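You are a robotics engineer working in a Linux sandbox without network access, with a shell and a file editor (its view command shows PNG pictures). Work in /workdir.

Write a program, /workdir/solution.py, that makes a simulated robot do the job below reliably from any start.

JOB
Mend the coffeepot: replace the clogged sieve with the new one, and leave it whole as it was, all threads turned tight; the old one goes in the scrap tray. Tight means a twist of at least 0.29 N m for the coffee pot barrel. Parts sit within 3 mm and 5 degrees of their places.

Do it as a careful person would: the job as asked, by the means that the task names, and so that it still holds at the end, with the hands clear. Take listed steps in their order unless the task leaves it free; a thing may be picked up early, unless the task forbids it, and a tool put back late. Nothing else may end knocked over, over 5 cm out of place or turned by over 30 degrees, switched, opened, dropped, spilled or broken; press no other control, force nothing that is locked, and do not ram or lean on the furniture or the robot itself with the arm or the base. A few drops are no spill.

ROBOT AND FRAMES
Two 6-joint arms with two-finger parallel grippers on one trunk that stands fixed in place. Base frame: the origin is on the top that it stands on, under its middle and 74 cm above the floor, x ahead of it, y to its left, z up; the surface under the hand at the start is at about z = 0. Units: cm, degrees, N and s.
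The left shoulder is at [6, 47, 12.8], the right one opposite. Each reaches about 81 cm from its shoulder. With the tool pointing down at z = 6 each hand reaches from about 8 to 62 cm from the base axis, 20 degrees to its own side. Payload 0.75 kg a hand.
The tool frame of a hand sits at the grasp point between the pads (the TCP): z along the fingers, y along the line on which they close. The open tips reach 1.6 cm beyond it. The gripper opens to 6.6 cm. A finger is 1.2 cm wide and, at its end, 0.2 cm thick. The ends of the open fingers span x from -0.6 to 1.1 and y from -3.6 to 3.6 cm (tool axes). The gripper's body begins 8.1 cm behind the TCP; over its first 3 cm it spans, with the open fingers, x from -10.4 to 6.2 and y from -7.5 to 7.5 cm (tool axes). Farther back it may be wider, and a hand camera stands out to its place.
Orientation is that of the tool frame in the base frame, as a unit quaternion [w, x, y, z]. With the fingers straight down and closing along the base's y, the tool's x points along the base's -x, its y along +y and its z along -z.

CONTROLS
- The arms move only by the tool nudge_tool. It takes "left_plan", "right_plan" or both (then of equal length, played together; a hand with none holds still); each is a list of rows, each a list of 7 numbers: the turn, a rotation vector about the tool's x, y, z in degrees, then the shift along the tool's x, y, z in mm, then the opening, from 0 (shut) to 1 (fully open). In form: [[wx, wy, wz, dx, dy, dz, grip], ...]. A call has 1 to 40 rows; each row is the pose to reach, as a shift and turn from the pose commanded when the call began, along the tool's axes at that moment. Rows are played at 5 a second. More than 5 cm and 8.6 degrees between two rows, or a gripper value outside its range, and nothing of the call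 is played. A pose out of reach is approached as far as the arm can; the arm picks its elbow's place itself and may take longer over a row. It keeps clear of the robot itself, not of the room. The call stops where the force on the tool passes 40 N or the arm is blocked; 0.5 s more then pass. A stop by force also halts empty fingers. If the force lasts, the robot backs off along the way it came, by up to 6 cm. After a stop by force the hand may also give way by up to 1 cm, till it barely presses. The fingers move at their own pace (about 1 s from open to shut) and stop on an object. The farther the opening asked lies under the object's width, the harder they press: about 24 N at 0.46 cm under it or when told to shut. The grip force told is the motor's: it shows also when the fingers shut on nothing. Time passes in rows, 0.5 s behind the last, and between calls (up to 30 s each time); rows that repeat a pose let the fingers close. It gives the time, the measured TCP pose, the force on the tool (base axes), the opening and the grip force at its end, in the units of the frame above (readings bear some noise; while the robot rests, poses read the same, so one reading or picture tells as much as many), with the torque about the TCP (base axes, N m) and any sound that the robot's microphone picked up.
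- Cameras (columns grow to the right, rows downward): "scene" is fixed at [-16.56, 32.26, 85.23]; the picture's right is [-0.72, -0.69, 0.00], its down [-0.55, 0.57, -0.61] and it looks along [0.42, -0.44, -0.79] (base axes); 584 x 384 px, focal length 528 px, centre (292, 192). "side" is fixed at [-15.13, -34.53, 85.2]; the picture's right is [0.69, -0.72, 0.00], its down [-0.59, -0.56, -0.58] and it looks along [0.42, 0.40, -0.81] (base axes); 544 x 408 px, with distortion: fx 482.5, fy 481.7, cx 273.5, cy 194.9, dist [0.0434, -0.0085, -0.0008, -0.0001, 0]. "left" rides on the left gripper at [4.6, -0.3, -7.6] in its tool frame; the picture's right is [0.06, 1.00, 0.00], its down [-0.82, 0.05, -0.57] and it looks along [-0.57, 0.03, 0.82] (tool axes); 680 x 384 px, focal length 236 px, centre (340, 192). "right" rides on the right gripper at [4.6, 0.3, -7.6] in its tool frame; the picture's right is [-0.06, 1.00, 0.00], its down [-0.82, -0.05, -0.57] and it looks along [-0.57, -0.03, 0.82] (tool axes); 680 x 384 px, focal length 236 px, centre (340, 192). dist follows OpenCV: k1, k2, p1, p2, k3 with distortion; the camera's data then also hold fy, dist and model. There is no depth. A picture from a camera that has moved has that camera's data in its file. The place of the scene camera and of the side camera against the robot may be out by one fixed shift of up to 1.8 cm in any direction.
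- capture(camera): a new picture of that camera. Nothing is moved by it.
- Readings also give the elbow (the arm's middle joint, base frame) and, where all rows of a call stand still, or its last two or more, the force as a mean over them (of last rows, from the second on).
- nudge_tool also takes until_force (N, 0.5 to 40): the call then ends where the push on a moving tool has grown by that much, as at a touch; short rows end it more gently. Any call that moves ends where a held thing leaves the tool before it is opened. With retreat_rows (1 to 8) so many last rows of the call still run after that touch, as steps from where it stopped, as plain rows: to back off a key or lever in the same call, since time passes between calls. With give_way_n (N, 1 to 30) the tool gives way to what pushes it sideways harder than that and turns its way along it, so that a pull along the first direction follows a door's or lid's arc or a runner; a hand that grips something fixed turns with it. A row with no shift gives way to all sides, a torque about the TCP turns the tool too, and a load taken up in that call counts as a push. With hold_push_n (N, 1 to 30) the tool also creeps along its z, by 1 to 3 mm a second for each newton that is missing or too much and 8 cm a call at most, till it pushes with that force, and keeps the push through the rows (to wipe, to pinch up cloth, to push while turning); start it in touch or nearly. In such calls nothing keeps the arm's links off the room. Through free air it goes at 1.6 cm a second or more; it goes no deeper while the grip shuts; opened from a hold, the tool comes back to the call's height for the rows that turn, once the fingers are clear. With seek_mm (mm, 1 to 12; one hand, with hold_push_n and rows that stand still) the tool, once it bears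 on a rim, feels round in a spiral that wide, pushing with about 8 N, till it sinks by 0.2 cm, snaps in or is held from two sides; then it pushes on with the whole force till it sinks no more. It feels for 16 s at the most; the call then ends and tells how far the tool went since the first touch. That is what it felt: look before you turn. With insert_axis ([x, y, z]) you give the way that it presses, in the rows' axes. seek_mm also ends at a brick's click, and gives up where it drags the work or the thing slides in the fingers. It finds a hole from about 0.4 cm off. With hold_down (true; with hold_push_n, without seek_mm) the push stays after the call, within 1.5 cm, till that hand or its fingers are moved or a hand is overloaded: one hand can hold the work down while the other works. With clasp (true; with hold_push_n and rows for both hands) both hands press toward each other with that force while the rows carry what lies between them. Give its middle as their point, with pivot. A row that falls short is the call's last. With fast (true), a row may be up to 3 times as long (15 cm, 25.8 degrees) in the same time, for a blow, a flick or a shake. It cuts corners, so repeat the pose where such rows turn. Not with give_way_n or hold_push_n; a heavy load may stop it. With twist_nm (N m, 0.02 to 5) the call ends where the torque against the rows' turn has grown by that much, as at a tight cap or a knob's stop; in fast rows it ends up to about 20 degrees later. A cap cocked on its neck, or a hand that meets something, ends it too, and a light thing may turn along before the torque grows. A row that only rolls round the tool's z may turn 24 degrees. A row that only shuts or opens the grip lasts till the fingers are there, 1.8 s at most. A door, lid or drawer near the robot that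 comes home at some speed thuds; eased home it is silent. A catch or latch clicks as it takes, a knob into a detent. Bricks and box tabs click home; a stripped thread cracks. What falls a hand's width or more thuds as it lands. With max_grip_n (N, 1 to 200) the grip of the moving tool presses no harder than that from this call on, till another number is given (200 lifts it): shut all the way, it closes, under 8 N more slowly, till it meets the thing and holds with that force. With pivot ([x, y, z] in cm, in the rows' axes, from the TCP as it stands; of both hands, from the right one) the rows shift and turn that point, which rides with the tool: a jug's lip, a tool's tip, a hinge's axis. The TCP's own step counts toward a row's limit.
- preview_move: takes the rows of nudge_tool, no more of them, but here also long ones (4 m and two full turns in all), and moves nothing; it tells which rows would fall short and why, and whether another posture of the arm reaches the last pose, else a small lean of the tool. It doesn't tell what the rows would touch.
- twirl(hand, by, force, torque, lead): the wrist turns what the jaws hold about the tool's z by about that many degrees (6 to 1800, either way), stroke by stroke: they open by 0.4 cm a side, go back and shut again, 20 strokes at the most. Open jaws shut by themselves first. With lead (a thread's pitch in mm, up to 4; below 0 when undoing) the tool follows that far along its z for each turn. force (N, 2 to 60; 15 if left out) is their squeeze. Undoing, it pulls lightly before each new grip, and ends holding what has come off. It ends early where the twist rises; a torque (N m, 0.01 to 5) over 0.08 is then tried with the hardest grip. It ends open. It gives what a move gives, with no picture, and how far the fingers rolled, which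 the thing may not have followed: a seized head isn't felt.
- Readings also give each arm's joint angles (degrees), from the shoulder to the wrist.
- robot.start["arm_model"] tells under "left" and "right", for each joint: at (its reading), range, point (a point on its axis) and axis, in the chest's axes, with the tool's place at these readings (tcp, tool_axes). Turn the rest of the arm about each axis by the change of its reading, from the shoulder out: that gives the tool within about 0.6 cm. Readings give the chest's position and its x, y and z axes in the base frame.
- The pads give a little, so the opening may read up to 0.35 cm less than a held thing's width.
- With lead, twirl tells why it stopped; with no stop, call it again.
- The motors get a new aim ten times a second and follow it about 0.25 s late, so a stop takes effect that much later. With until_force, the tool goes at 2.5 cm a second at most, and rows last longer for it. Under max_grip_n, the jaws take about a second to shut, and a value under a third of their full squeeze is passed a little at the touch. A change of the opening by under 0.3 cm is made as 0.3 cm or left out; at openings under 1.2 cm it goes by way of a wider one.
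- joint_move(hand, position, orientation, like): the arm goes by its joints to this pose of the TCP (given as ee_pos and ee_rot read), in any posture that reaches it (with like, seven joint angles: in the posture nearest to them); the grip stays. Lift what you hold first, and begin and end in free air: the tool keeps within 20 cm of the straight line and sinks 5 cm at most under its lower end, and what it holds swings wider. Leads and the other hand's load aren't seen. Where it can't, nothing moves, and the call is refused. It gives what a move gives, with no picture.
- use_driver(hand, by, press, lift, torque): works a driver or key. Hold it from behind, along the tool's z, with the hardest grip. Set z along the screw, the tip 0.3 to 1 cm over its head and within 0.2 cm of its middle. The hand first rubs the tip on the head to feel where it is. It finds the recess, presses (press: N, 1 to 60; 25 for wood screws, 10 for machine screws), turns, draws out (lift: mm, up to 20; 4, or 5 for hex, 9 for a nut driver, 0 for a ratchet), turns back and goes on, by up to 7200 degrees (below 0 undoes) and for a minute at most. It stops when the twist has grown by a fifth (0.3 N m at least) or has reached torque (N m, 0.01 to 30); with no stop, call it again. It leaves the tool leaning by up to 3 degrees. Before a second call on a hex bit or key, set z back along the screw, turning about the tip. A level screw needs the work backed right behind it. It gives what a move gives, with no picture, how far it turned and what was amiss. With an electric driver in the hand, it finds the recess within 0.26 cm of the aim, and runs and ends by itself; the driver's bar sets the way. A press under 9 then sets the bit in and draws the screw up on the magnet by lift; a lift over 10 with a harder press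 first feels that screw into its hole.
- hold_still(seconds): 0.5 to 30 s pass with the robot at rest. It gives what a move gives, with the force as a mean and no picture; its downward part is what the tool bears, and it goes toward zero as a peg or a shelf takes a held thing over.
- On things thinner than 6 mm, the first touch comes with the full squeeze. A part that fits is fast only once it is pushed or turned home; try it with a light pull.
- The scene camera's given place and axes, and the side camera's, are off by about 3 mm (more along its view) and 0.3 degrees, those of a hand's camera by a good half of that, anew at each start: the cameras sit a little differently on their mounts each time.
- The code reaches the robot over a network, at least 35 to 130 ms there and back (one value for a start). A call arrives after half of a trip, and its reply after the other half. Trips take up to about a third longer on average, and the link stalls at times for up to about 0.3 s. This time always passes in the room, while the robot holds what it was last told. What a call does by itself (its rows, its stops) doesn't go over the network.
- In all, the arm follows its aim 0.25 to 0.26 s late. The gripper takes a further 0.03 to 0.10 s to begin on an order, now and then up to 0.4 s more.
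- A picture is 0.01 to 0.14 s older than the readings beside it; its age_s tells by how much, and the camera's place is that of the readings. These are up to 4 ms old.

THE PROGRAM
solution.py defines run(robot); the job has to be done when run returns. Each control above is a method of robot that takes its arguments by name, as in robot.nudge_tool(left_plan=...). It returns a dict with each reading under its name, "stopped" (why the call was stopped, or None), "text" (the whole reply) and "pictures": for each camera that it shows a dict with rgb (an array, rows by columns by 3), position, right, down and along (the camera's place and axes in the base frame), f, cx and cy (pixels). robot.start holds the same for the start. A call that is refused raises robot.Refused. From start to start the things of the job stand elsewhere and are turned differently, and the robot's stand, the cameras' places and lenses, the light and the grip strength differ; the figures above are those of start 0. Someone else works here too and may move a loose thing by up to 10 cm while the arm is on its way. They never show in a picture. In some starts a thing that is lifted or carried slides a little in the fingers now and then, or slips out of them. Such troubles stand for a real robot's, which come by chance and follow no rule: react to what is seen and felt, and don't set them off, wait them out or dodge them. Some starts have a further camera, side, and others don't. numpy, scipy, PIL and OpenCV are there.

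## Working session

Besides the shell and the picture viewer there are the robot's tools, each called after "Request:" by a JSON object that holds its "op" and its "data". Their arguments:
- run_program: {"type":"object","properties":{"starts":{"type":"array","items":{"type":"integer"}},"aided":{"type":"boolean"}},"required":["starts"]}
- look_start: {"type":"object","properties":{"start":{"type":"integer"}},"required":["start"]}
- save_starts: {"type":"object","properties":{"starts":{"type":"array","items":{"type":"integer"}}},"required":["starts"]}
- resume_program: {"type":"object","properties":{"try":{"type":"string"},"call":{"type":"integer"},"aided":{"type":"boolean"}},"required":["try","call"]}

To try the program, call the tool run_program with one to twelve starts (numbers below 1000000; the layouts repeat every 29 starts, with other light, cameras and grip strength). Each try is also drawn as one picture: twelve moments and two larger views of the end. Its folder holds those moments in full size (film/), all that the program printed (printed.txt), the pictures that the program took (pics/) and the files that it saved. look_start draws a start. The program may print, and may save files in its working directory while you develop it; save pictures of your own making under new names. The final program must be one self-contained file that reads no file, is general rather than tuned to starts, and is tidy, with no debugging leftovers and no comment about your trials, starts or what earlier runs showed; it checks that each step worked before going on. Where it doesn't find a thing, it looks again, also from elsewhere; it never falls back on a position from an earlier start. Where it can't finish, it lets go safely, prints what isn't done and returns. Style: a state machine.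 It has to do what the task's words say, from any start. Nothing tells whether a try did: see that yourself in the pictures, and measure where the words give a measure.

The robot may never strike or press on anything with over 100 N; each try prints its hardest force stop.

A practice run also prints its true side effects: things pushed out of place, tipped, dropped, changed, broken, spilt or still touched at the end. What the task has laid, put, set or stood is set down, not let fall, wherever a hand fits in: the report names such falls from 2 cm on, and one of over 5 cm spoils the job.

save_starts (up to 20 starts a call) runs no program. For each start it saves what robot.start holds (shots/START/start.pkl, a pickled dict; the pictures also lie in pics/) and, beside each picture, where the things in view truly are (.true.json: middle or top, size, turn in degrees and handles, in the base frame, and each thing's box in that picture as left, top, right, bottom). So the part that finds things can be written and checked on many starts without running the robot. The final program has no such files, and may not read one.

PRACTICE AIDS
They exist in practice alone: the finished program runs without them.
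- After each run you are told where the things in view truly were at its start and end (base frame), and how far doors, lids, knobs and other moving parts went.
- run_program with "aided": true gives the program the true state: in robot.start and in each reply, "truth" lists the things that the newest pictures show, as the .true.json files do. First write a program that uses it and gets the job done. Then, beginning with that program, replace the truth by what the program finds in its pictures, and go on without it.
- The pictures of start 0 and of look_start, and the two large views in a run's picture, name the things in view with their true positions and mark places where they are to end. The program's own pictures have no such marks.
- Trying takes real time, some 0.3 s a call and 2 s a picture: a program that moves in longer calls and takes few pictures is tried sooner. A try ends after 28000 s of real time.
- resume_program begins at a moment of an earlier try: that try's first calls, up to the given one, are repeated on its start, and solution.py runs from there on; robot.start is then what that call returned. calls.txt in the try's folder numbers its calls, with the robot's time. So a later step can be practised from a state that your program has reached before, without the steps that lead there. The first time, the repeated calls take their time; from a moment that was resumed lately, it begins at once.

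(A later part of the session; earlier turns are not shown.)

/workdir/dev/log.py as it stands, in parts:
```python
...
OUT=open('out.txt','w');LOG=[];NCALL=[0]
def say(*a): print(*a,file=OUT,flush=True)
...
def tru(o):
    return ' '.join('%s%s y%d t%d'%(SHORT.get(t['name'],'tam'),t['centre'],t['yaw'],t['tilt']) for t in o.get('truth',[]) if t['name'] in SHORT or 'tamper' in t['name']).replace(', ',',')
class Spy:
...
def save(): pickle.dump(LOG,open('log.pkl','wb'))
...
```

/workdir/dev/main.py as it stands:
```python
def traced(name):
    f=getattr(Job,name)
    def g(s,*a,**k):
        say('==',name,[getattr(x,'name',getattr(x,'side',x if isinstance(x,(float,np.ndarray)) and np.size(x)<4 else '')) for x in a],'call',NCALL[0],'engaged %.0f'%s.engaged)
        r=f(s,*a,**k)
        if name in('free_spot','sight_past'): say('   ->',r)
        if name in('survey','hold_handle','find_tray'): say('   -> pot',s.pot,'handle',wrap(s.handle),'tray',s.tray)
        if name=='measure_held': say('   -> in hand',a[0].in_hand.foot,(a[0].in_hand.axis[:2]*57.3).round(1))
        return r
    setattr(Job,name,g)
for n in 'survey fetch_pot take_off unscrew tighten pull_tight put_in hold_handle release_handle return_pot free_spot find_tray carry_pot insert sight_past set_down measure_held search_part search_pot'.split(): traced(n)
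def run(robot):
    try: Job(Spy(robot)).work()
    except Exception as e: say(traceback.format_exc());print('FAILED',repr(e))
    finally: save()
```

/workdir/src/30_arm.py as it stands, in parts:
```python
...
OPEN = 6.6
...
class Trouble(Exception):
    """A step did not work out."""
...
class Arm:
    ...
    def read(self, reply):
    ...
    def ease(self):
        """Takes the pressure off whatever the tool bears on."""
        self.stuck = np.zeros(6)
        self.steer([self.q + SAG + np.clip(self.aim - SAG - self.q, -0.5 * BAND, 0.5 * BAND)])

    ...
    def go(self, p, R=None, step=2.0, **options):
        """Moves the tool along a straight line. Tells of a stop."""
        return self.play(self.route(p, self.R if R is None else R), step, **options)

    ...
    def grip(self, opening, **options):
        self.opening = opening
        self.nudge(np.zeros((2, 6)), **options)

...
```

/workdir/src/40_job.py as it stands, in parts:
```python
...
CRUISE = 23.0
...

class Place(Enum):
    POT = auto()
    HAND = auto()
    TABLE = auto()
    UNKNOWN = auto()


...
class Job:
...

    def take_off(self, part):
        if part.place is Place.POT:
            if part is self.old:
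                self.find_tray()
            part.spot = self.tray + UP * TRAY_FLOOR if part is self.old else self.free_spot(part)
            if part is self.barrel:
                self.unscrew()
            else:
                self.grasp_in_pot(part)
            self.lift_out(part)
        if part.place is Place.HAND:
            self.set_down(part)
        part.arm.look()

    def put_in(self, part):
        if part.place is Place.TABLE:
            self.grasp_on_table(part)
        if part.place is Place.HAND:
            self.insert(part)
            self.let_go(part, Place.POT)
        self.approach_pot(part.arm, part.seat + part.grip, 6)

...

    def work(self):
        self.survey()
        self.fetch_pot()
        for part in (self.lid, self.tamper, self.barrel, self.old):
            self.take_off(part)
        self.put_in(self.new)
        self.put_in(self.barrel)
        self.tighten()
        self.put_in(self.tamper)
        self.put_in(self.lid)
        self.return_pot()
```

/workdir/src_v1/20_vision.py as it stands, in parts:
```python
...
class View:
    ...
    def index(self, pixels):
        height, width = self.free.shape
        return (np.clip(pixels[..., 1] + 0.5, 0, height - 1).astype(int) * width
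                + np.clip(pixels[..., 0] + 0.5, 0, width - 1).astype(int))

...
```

View /workdir/runs/030_start0/film.png

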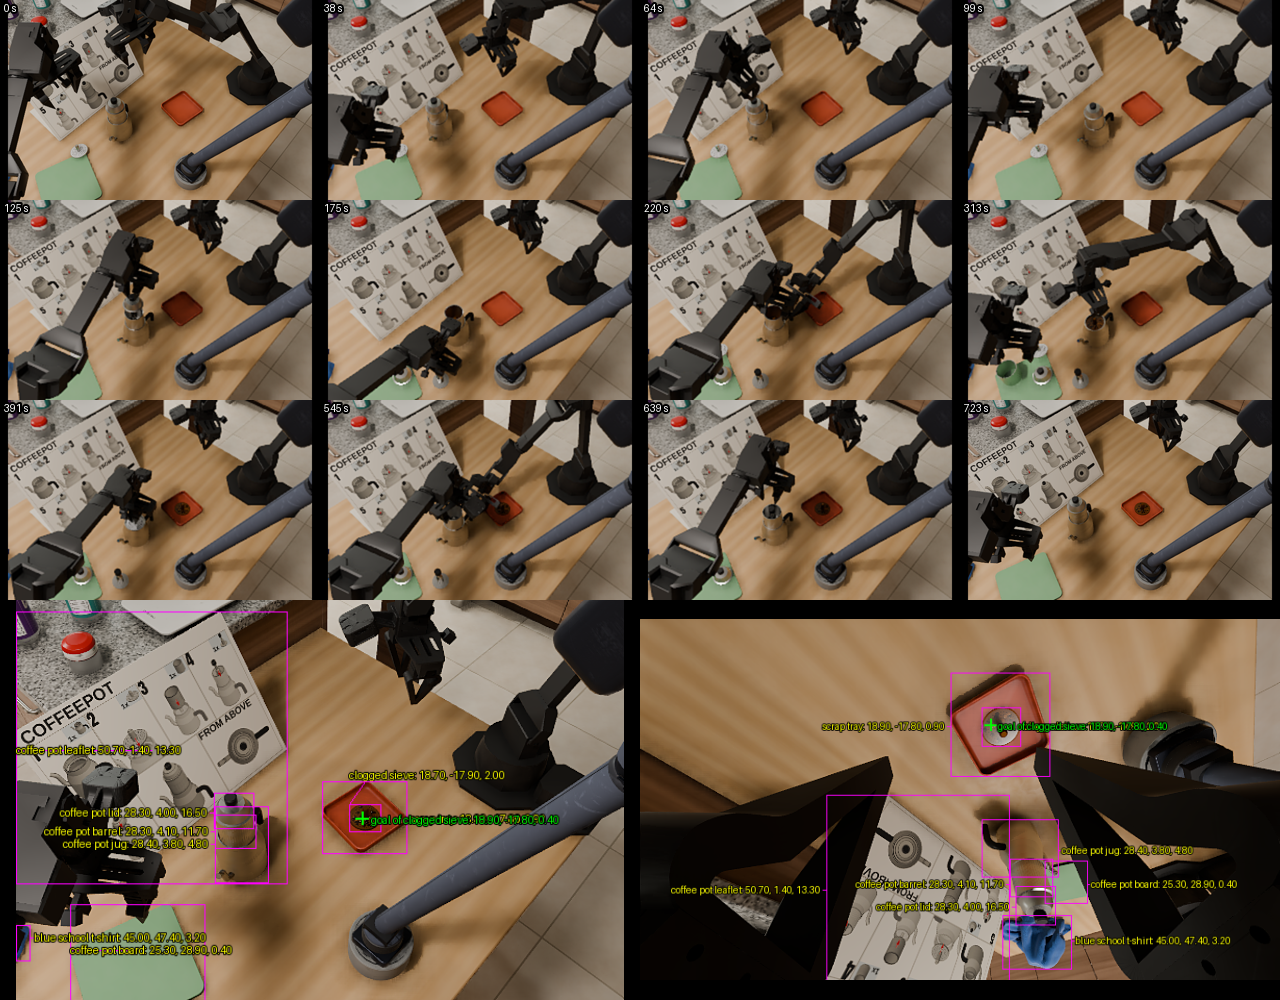

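```bash
cd /workdir && python3 - <<'E'
s=open('src/40_job.py').read()
a=s.index("    def work(self):")
s=s[:a]+'''    def recover(self):
        """Notes what has left the fingers, and takes empty hands clear of the work."""
        for part in self.parts:
            if part.place is Place.HAND and part.arm.width < part.width - 0.5:
                part.place = Place.UNKNOWN
        for arm in (self.left, self.right):
            loaded = any(part.place is Place.HAND and part.arm is arm for part in self.parts)
            if arm is self.right and self.handle_held:
                continue
            if not loaded and arm.p[2] < CRUISE - 2:
                arm.ease()
                if arm.opening < 1:
                    arm.grip(min(OPEN, arm.width + 2))
                arm.go(arm.p - arm.R[:, 2] * 5, step=1.0)

    def step(self, state):
        """Carries out a state and returns the next one."""
        action, *arguments = {
            State.SURVEY: [self.survey],
            State.FETCH_POT: [self.fetch_pot],
            State.LID_OFF: [self.take_off, self.lid],
            State.TAMPER_OUT: [self.take_off, self.tamper],
            State.BARREL_OFF: [self.take_off, self.barrel],
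            State.SCRAP_SIEVE: [self.take_off, self.old],
            State.SIEVE_IN: [self.put_in, self.new],
            State.BARREL_ON: [self.put_in, self.barrel],
            State.TIGHTEN: [self.tighten],
            State.TAMPER_IN: [self.put_in, self.tamper],
            State.LID_ON: [self.put_in, self.lid],
            State.RETURN_POT: [self.return_pot],
        }[state]
        return action(*arguments) or ORDER[ORDER.index(state) + 1]


def run(robot):
    job, state = Job(robot), State.SURVEY
    tries = dict.fromkeys(State, 0)
    while state is not State.DONE:
        tries[state] += 1
        try:
            if tries[state] > 1:
                job.recover()
            state = job.step(state)
        except (Trouble, robot.Refused) as trouble:
            print(f"While trying to {state.value}: {trouble}.")
            if tries[state] >= TRIES:
                print("Not done:", "; ".join(left.value for left in ORDER[ORDER.index(state):-1]))
                return
'''
s=s.replace('''class Place(Enum):''','''class State(Enum):
    SURVEY = "find the pot and the scrap tray"
    FETCH_POT = "bring the pot within reach of both hands"
    LID_OFF = "take the lid off"
    TAMPER_OUT = "take the tamper out"
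    BARREL_OFF = "unscrew the barrel"
    SCRAP_SIEVE = "put the clogged sieve in the scrap tray"
    SIEVE_IN = "put the new sieve in"
    BARREL_ON = "set the barrel on"
    TIGHTEN = "turn the barrel tight"
    TAMPER_IN = "put the tamper in"
    LID_ON = "put the lid on"
    RETURN_POT = "stand the pot back in its place"
    DONE = "done"


ORDER = list(State)
TRIES = 3


class Place(Enum):''')
s=s.replace('''    def take_off(self, part):
''','''    def take_off(self, part):
        if part.place is Place.UNKNOWN:
            raise Trouble("lost")
''').replace('''    def put_in(self, part):
''','''    def put_in(self, part):
        if part.place is Place.UNKNOWN:
            raise Trouble("lost")
''')
open('src/40_job.py','w').write(s)
s=open('dev/main.py').read()
a=s.index("def run(robot):")
s=s[:a]+'''_step=Job.step;TROUBLES=[]
def step(s,state):
    say('#### STATE',state.name,'call',NCALL[0])
    try: return _step(s,state)
    except Exception as e:
        say('!!!!',state.name,'call',NCALL[0],repr(e));TROUBLES.append('%s@%d: %s'%(state.name,NCALL[0],str(e)[:70]))
        for c in('scene',s.left.side): s.left.robot.capture(camera=c);say('!!!! truth',tru(s.left.robot.last))
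        raise
Job.step=step
_run=run
def run(robot):
    import builtins
    spy=Spy(robot);_print=builtins.print
    globals()['print']=lambda *a,**k:_print(*a,file=OUT,flush=True)
    try: _run(spy)
    except Exception as e: say(traceback.format_exc());TROUBLES.append('CRASH '+repr(e))
    finally:
        save();say('TROUBLES',TROUBLES);pickle.dump(spy.truth,open('truth.pkl','wb'))
'''
open('dev/main.py','w').write(s)
E
cat > sm <<'E'
#!/bin/bash
# sm RUN: one summary per start
for d in /workdir/runs/$1*/; do echo "$(basename $d) last=$(grep '^#### STATE' $d/out.txt | tail -1 | cut -d' ' -f3) $(grep -c '^Not done' $d/out.txt | sed 's/1/NOTDONE/;s/0//') Tz=$(grep 'l pull_tight' $d/out.txt | tail -1 | sed 's/.*Tz \([-0-9.]*\) w [0-9.]* \([0-9.]*\).*/\1 grip \2/') $(grep '== pull_tight' $d/out.txt | sed 's/.*engaged//' | tr -d '\n') $(grep '^TROUBLES' $d/out.txt | cut -c10-${W:-500})"; done
E
chmod +x sm; ./mk log main
```

```text
(no output)
```

Request:
{"op": "run_program", "data": {"starts": [1,2,3,4,5,6], "aided": true}}

```text
start 1: the program ran to its end; ended at 92 s after 77 calls; force stops 0; side effects: none; picture: runs/031_start1/film.png
truly, at the start (base frame, cm): coffee pot jug middle [19.4, 1.5, 4.8], turned -129.0 degrees; new sieve middle [18.4, 19.2, 2.4], turned 50.0 degrees; coffee pot lid middle [19.6, 1.7, 16.5], turned -129.0 degrees; coffee pot barrel middle [19.6, 1.7, 11.7], turned -129.0 degrees; pasado scrap top [22.3, -19.3, 0.4], turned -96.0 degrees; scrap tray middle [22.3, -19.3, 0.9], turned -96.0 degrees; coffee pot leaflet middle [48.2, 5.1, 13.3], turned -87.0 degrees; coffee pot board middle [20.8, 25.5, 0.4], turned -91.0 degrees
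truly, at the end (base frame, cm): coffee pot jug middle [19.4, 1.5, 4.8], turned -129.0 degrees; new sieve middle [18.4, 19.2, 2.4], turned 50.0 degrees; coffee pot lid middle [19.6, 1.7, 16.5], turned -129.0 degrees; coffee pot barrel middle [19.6, 1.7, 11.7], turned -129.0 degrees; pasado scrap top [22.3, -19.3, 0.4], turned -96.0 degrees; coffee pot board middle [20.8, 25.5, 0.4], turned -91.0 degrees; scrap tray middle [22.3, -19.3, 0.9], turned -96.0 degrees; coffee pot leaflet middle [48.2, 5.1, 13.3], turned -87.0 degrees; pan support board middle [21.2, -38.5, -13.2], turned -90.0 degrees

start 2: the program ran to its end; ended at 697 s after 507 calls; force stops 0; side effects: none; picture: runs/031_start2/film.png
truly, at the start (base frame, cm): coffee pot jug middle [23.5, 1.1, 4.8], turned -100.0 degrees; new sieve middle [39.0, 22.8, 2.3], turned 89.0 degrees; coffee pot lid middle [23.6, 1.3, 16.5], turned -100.0 degrees; coffee pot barrel middle [23.6, 1.3, 11.7], turned -100.0 degrees; pasado scrap top [25.1, -22.8, 0.4], turned -108.0 degrees; coffee pot board middle [30.1, 23.2, 0.4], turned -96.0 degrees; scrap tray middle [25.1, -22.8, 0.9], turned -108.0 degrees; coffee pot leaflet middle [55.6, 3.0, 13.3], turned -89.0 degrees
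truly, at the end (base frame, cm): coffee pot jug middle [23.7, 1.0, 4.8], turned -102.0 degrees; new sieve middle [23.8, 1.3, 9.8], turned 58.0 degrees; coffee pot lid middle [23.8, 1.2, 16.5], turned -129.0 degrees; coffee pot barrel middle [23.7, 1.3, 11.7], turned 159.0 degrees; clogged sieve middle [25.1, -23.1, 2.0], turned -118.0 degrees; pasado scrap top [25.1, -22.8, 0.4], turned -108.0 degrees; scrap tray middle [25.1, -22.8, 0.9], turned -108.0 degrees; coffee pot board middle [30.1, 23.2, 0.4], turned -96.0 degrees; blue school t-shirt middle [50.0, 42.4, 3.2], its own corners (two of the hem, then the upper outer ends) [[42.1, 42.0, 0.1], [49.3, 42.8, 0.1], [54.9, 32.6, 0.1], [44.5, 50.1, 0.1]], the middle of its top edge [58.4, 40.2, 0.5], 20% lying open

start 3: the program ran to its end; ended at 717 s after 543 calls; force stops 0; side effects: none; picture: runs/031_start3/film.png
truly, at the start (base frame, cm): coffee pot jug middle [28.3, -0.3, 4.8], turned -85.0 degrees; new sieve middle [22.2, 24.5, 2.4], turned 154.0 degrees; coffee pot lid middle [28.3, 0.0, 16.5], turned -85.0 degrees; coffee pot barrel middle [28.3, 0.0, 11.7], turned -85.0 degrees; pasado scrap top [25.7, -23.2, 0.4], turned -104.0 degrees; coffee pot board middle [28.0, 22.6, 0.4], turned -59.0 degrees; scrap tray middle [25.7, -23.2, 0.9], turned -104.0 degrees; coffee pot leaflet middle [55.3, 0.3, 13.3], turned -93.0 degrees; blue school t-shirt middle [50.0, 42.4, 3.2], its own corners (two of the hem, then the upper outer ends) [[42.1, 41.9, 0.1], [49.3, 42.8, 0.1], [54.9, 32.6, 0.1], [44.5, 50.1, 0.1]], the middle of its top edge [58.4, 40.2, 0.5], 20% lying open
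truly, at the end (base frame, cm): coffee pot jug middle [28.4, -0.6, 4.8], turned -91.0 degrees; new sieve middle [28.3, -0.4, 9.8], turned 166.0 degrees; coffee pot lid middle [28.3, -0.4, 16.5], turned -82.0 degrees; coffee pot barrel middle [28.4, -0.4, 11.7], turned 163.0 degrees; clogged sieve middle [25.6, -23.4, 2.0], turned -112.0 degrees; pasado scrap top [25.8, -23.2, 0.4], turned -104.0 degrees; scrap tray middle [25.8, -23.2, 0.9], turned -104.0 degrees; coffee pot board middle [28.0, 22.6, 0.4], turned -59.0 degrees; blue school t-shirt middle [50.0, 42.4, 3.2], its own corners (two of the hem, then the upper outer ends) [[42.1, 41.9, 0.1], [49.3, 42.8, 0.1], [54.9, 32.6, 0.1], [44.5, 50.1, 0.1]], the middle of its top edge [58.4, 40.2, 0.5], 20% lying open

start 4: the program ran to its end; ended at 731 s after 529 calls; force stops 0; side effects: none; picture: runs/031_start4/film.png
truly, at the start (base frame, cm): coffee pot jug middle [18.8, 1.0, 4.8], turned -93.0 degrees; new sieve middle [30.6, 21.8, 2.2], turned -131.0 degrees; coffee pot lid middle [18.8, 1.3, 16.5], turned -93.0 degrees; coffee pot barrel middle [18.8, 1.3, 11.7], turned -93.0 degrees; pasado scrap top [18.9, -19.0, 0.4], turned -94.0 degrees; coffee pot leaflet middle [49.4, 10.7, 13.3], turned -92.0 degrees; scrap tray middle [18.9, -19.0, 0.9], turned -94.0 degrees; coffee pot board middle [22.0, 29.7, 0.4], turned -82.0 degrees
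truly, at the end (base frame, cm): coffee pot jug middle [19.0, 0.3, 4.8], turned -104.0 degrees; new sieve middle [19.0, 0.6, 9.8], turned -165.0 degrees; coffee pot lid middle [19.1, 0.5, 16.5], turned -100.0 degrees; coffee pot barrel middle [19.1, 0.6, 11.7], turned 155.0 degrees; clogged sieve middle [18.8, -19.3, 2.0], turned -101.0 degrees; pasado scrap top [18.9, -19.0, 0.4], turned -94.0 degrees; coffee pot board middle [22.0, 29.7, 0.4], turned -82.0 degrees; scrap tray middle [18.9, -19.0, 0.9], turned -94.0 degrees; coffee pot leaflet middle [49.4, 10.7, 13.3], turned -92.0 degrees; blue school t-shirt middle [45.0, 47.4, 3.2], its own corners (two of the hem, then the upper outer ends) [[37.1, 46.9, 0.1], [44.3, 47.8, 0.1], [50.0, 37.6, 0.1], [39.5, 55.1, 0.1]], the middle of its top edge [53.4, 45.2, 0.5], 20% lying open

start 5: the program ran to its end; ended at 270 s after 192 calls; force stops 2, the hardest at 48 N; side effects: none; picture: runs/031_start5/film.png
truly, at the start (base frame, cm): coffee pot jug middle [24.9, -0.2, 4.8], turned -153.0 degrees; new sieve middle [37.4, 22.2, 2.3], turned 31.0 degrees; coffee pot lid middle [25.1, -0.1, 16.5], turned -153.0 degrees; coffee pot barrel middle [25.1, -0.1, 11.7], turned -153.0 degrees; pasado scrap top [28.0, -21.9, 0.4], turned -92.0 degrees; scrap tray middle [28.0, -21.9, 0.9], turned -92.0 degrees; coffee pot board middle [28.5, 22.7, 0.4], turned -97.0 degrees; coffee pot leaflet middle [54.7, -9.3, 13.3], turned -79.0 degrees
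truly, at the end (base frame, cm): coffee pot jug middle [24.7, -4.5, 4.2], turned -81.0 degrees; new sieve middle [37.4, 22.2, 2.3], turned 31.0 degrees; coffee tamper middle [14.9, 17.1, 4.0], turned -123.0 degrees; coffee pot lid middle [25.8, 18.0, 3.1], turned -105.0 degrees; coffee pot barrel middle [31.4, -2.7, 3.4], turned -81.0 degrees; pasado scrap top [28.0, -21.9, 0.4], turned -92.0 degrees; scrap tray middle [28.0, -21.9, 0.9], turned -92.0 degrees; coffee pot board middle [28.5, 22.7, 0.4], turned -97.0 degrees; coffee pot leaflet middle [54.7, -9.3, 13.3], turned -79.0 degrees; blue school t-shirt middle [50.0, 42.4, 3.2], its own corners (two of the hem, then the upper outer ends) [[42.1, 41.9, 0.1], [49.3, 42.8, 0.1], [54.9, 32.6, 0.1], [44.5, 50.1, 0.1]], the middle of its top edge [58.4, 40.2, 0.5], 20% lying open

start 6: the program ran to its end; ended at 415 s after 299 calls; force stops 0; side effects: none; picture: runs/031_start6/film.png
truly, at the start (base frame, cm): coffee pot jug middle [30.7, -4.7, 4.8], turned -72.0 degrees; new sieve middle [35.2, 20.0, 2.4], turned -84.0 degrees; coffee pot lid middle [30.7, -4.4, 16.5], turned -72.0 degrees; coffee pot barrel middle [30.7, -4.4, 11.7], turned -72.0 degrees; pasado scrap top [27.2, -23.1, 0.4], turned -86.0 degrees; scrap tray middle [27.2, -23.1, 0.9], turned -86.0 degrees; coffee pot board middle [29.8, 23.5, 0.4], turned -94.0 degrees; coffee pot leaflet middle [55.4, 7.5, 13.3], turned -104.0 degrees
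truly, at the end (base frame, cm): coffee pot jug middle [19.4, 4.9, 4.8], turned -89.0 degrees; new sieve middle [35.2, 20.0, 2.4], turned -84.0 degrees; coffee tamper middle [12.4, 16.0, 4.0], turned -95.0 degrees; coffee pot lid middle [25.2, 19.0, 3.1], turned -73.0 degrees; coffee pot barrel middle [31.8, 35.2, 3.1], turned -147.0 degrees; clogged sieve middle [19.8, 6.6, 9.3], turned -8.0 degrees; pasado scrap top [27.2, -23.1, 0.4], turned -86.0 degrees; coffee pot board middle [29.8, 23.5, 0.4], turned -94.0 degrees; scrap tray middle [27.2, -23.1, 0.9], turned -86.0 degrees; coffee pot leaflet middle [55.4, 7.5, 13.3], turned -104.0 degrees; blue school t-shirt middle [50.0, 42.4, 3.2], its own corners (two of the hem, then the upper outer ends) [[42.1, 42.0, 0.1], [49.3, 42.8, 0.1], [54.9, 32.6, 0.1], [44.5, 50.1, 0.1]], the middle of its top edge [58.4, 40.2, 0.5], 20% lying open
```

```bash
cd /workdir && ./sm 031
```

```text
031_start1 last=FETCH_POT NOTDONE Tz=  ['FETCH_POT@55: the pot is no longer where it was', 'FETCH_POT@65: the pot is no longer where it was', 'FETCH_POT@75: the pot is no longer where it was']
031_start2 last=RETURN_POT  Tz=0.53 grip 33.1  725 ['TAMPER_IN@397: the tamper is no longer where it was']
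031_start3 last=RETURN_POT  Tz=0.6 grip 30.5  748 ['TAMPER_IN@416: the tamper is no longer where it was']
031_start4 last=RETURN_POT  Tz=0.53 grip 33.0  742 []
031_start5 last=BARREL_OFF NOTDONE Tz=  ['BARREL_OFF@154: the right arm was stopped: stopped in row 25 (right hand): the force o', 'BARREL_OFF@170: the right arm was stopped: stopped in row 4 (right hand): the force on', 'BARREL_OFF@190: the right arm was stopped: stopped in row 32 (right hand): the arm was']
031_start6 last=SCRAP_SIEVE NOTDONE Tz=  ['SCRAP_SIEVE@236: the fingers did not get the clogged sieve', 'SCRAP_SIEVE@269: the fingers did not get the clogged sieve', 'SCRAP_SIEVE@297: the fingers did not get the clogged sieve']
```

```bash
cd /workdir && ls -ld --time-style=full-iso runs/03* | cut -c30-; W=170 ./o 031_start1 "1,/== fetch_pot/d;/^!!!! truth/q" 'new old lid'; echo; W=170 ./o 031_start5 "1,/== hold_handle/d;/^!!!! truth/q" 'new old lid tam'; grep -h -- '-> pot' runs/031_start5/out.txt; ./py tools/lg.py fit 031_start1 53 55
```

```text
 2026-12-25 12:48:28.265103936 +0000 runs/030_start0
 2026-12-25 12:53:48.149103936 +0000 runs/031_start1
 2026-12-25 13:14:09.773103936 +0000 runs/031_start2
 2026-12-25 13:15:26.173103936 +0000 runs/031_start3
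 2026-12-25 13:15:28.625103936 +0000 runs/031_start4
 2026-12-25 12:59:50.605103936 +0000 runs/031_start5
 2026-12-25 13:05:01.265103936 +0000 runs/031_start6
== carry_pot [array([22.5,  2. ,  0. ]), np.float64(-120.0)] call 48 engaged 720
49 l go<pass_over 69s [17.92  9.62 22.55] z [  8.4 -35.9] q7 -9 F [ 2.8 -8.6  2.5] Tz -0.07 w 6.59 0.1   
51 PIC l jug[19.4,1.5,4.8] y-129 t0 bar[19.6,1.7,11.7] y-129 t0
    fit WHOLE_POT [19.54  2.75 -0.02] ax [ 0.3 -1.2] top [19.62  2.4  16.18] sc 0.37 d [ 0.05 -0.11 -0.02] 3.0
52 l grip<carry_pot 71s [17.92  9.7  22.52] z [  8.3 -35.9] q7 -9 F [ 1.6 -8.4  1.6] Tz -0.04 w 6.59 0.1   
53 l go<settle 73s [18.64  6.53 16.87] z [  8.9 -39.3] q7 -15 F [ 0.4 -0.5  5.4] Tz -0.12 w 6.59 0.1   
55 PIC l jug[19.4,1.5,4.8] y-129 t0 bar[19.6,1.7,11.7] y-129 t0
    fit WHOLE_POT [19.78  2.52  0.08] ax [-0.4  0.3] top [19.67  2.6  16.28] sc 0.27 d [0.05 0.2  0.08] 1.0
!!!! FETCH_POT call 55 Trouble('the pot is no longer where it was')
!!!! truth jug[19.4,1.5,4.8] y-129 t0 new[18.4,19.2,2.4] y50 t0 lid[19.6,1.7,16.5] y-129 t0 bar[19.6,1.7,11.7] y-129 t0

150 l go<pass_over 193s [20.21 27.15 26.23] z [ 0.4 -0.3] q7 -2 F [ 4.4 -5.4  4.4] Tz -0.03 w 3.74 0.1   
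151 r go<pass_over 196s [18.3  -5.73 21.47] z [16.4 27.3] q7 25 F [-0.6 -9.5 -2.5] Tz -0.05 w 6.6 0.1   
153 PIC r jug[21.8,1.4,4.8] y-121 t0 bar[22.0,1.7,11.7] y-121 t0
    fit OPEN_POT [21.12  1.57 -0.38] ax [0.4 0.8] top [21.23  1.76 14.41] sc 0.59 d [-1.61 -0.33 -0.39] 3.0
154 r go<hold_handle 204s [26.89  0.43 15.99] z [-44.    4.4] q7 -97 F [-0.7 -0.2  0.9] Tz -0.26 w 6.6 0.0  stopped in row 25 (right hand): the force on the tool passed i
!!!! BARREL_OFF call 154 Trouble('the right arm was stopped: stopped in row 25 (right hand): the force on the tool passed its limit at 48 N (the readings are from after t
!!!! truth jug[22.7,0.0,5.7] y-119 t16 new[37.4,22.2,2.3] y31 t16 tam[14.9,17.1,4.0] y-123 t0 lid[25.8,18.0,3.1] y-105 t0 bar[23.8,-1.3,12.4] y-119 t16
   -> pot [24.28 -0.18  0.  ] handle -152.0 tray [ 27.2 -21.8   0. ]
   -> pot [26.01  0.26  0.  ] handle -152.0 tray [ 27.2 -21.8   0. ]Traceback (most recent call last):
  File "/workdir/tools/lg.py", line 24, in <module>
    else: show([im for n in ns or L for im in fits(L[n],330 if ns else 220)],cols=4 if ns else 6)
                                                   ~^^^
KeyError: 53
```

View /workdir/runs/031_start5/film.png

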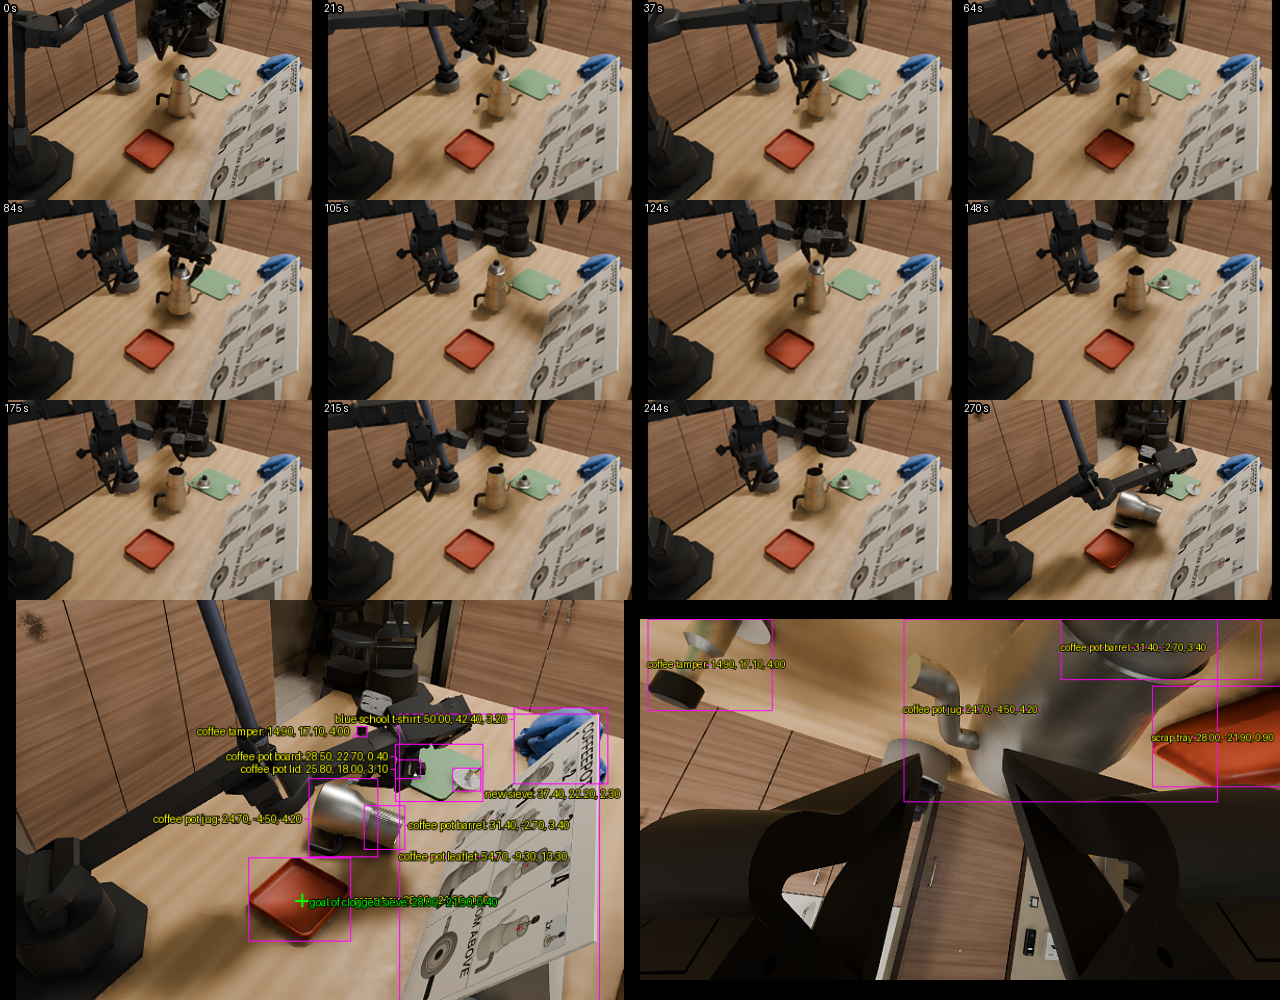

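```bash
cd /workdir && ls && wc -l src/* dev/*
```

```text
__pycache__
all.txt
dev
mk
o
pics
py
runs
shots
sm
solution.py
src
src_v1
start0
tools
   70 src/00_head.py
  140 src/10_shapes.py
  208 src/20_vision.py
  250 src/30_arm.py
  578 src/40_job.py
  111 dev/base.py
   35 dev/base0.py
   31 dev/e1.py
   15 dev/e10.py
   17 dev/e2.py
   22 dev/e3.py
   13 dev/e4.py
   13 dev/e5.py
   14 dev/e6.py
   15 dev/e7.py
   27 dev/e8.py
   17 dev/e9.py
   52 dev/log.py
   29 dev/main.py
 1657 total
```

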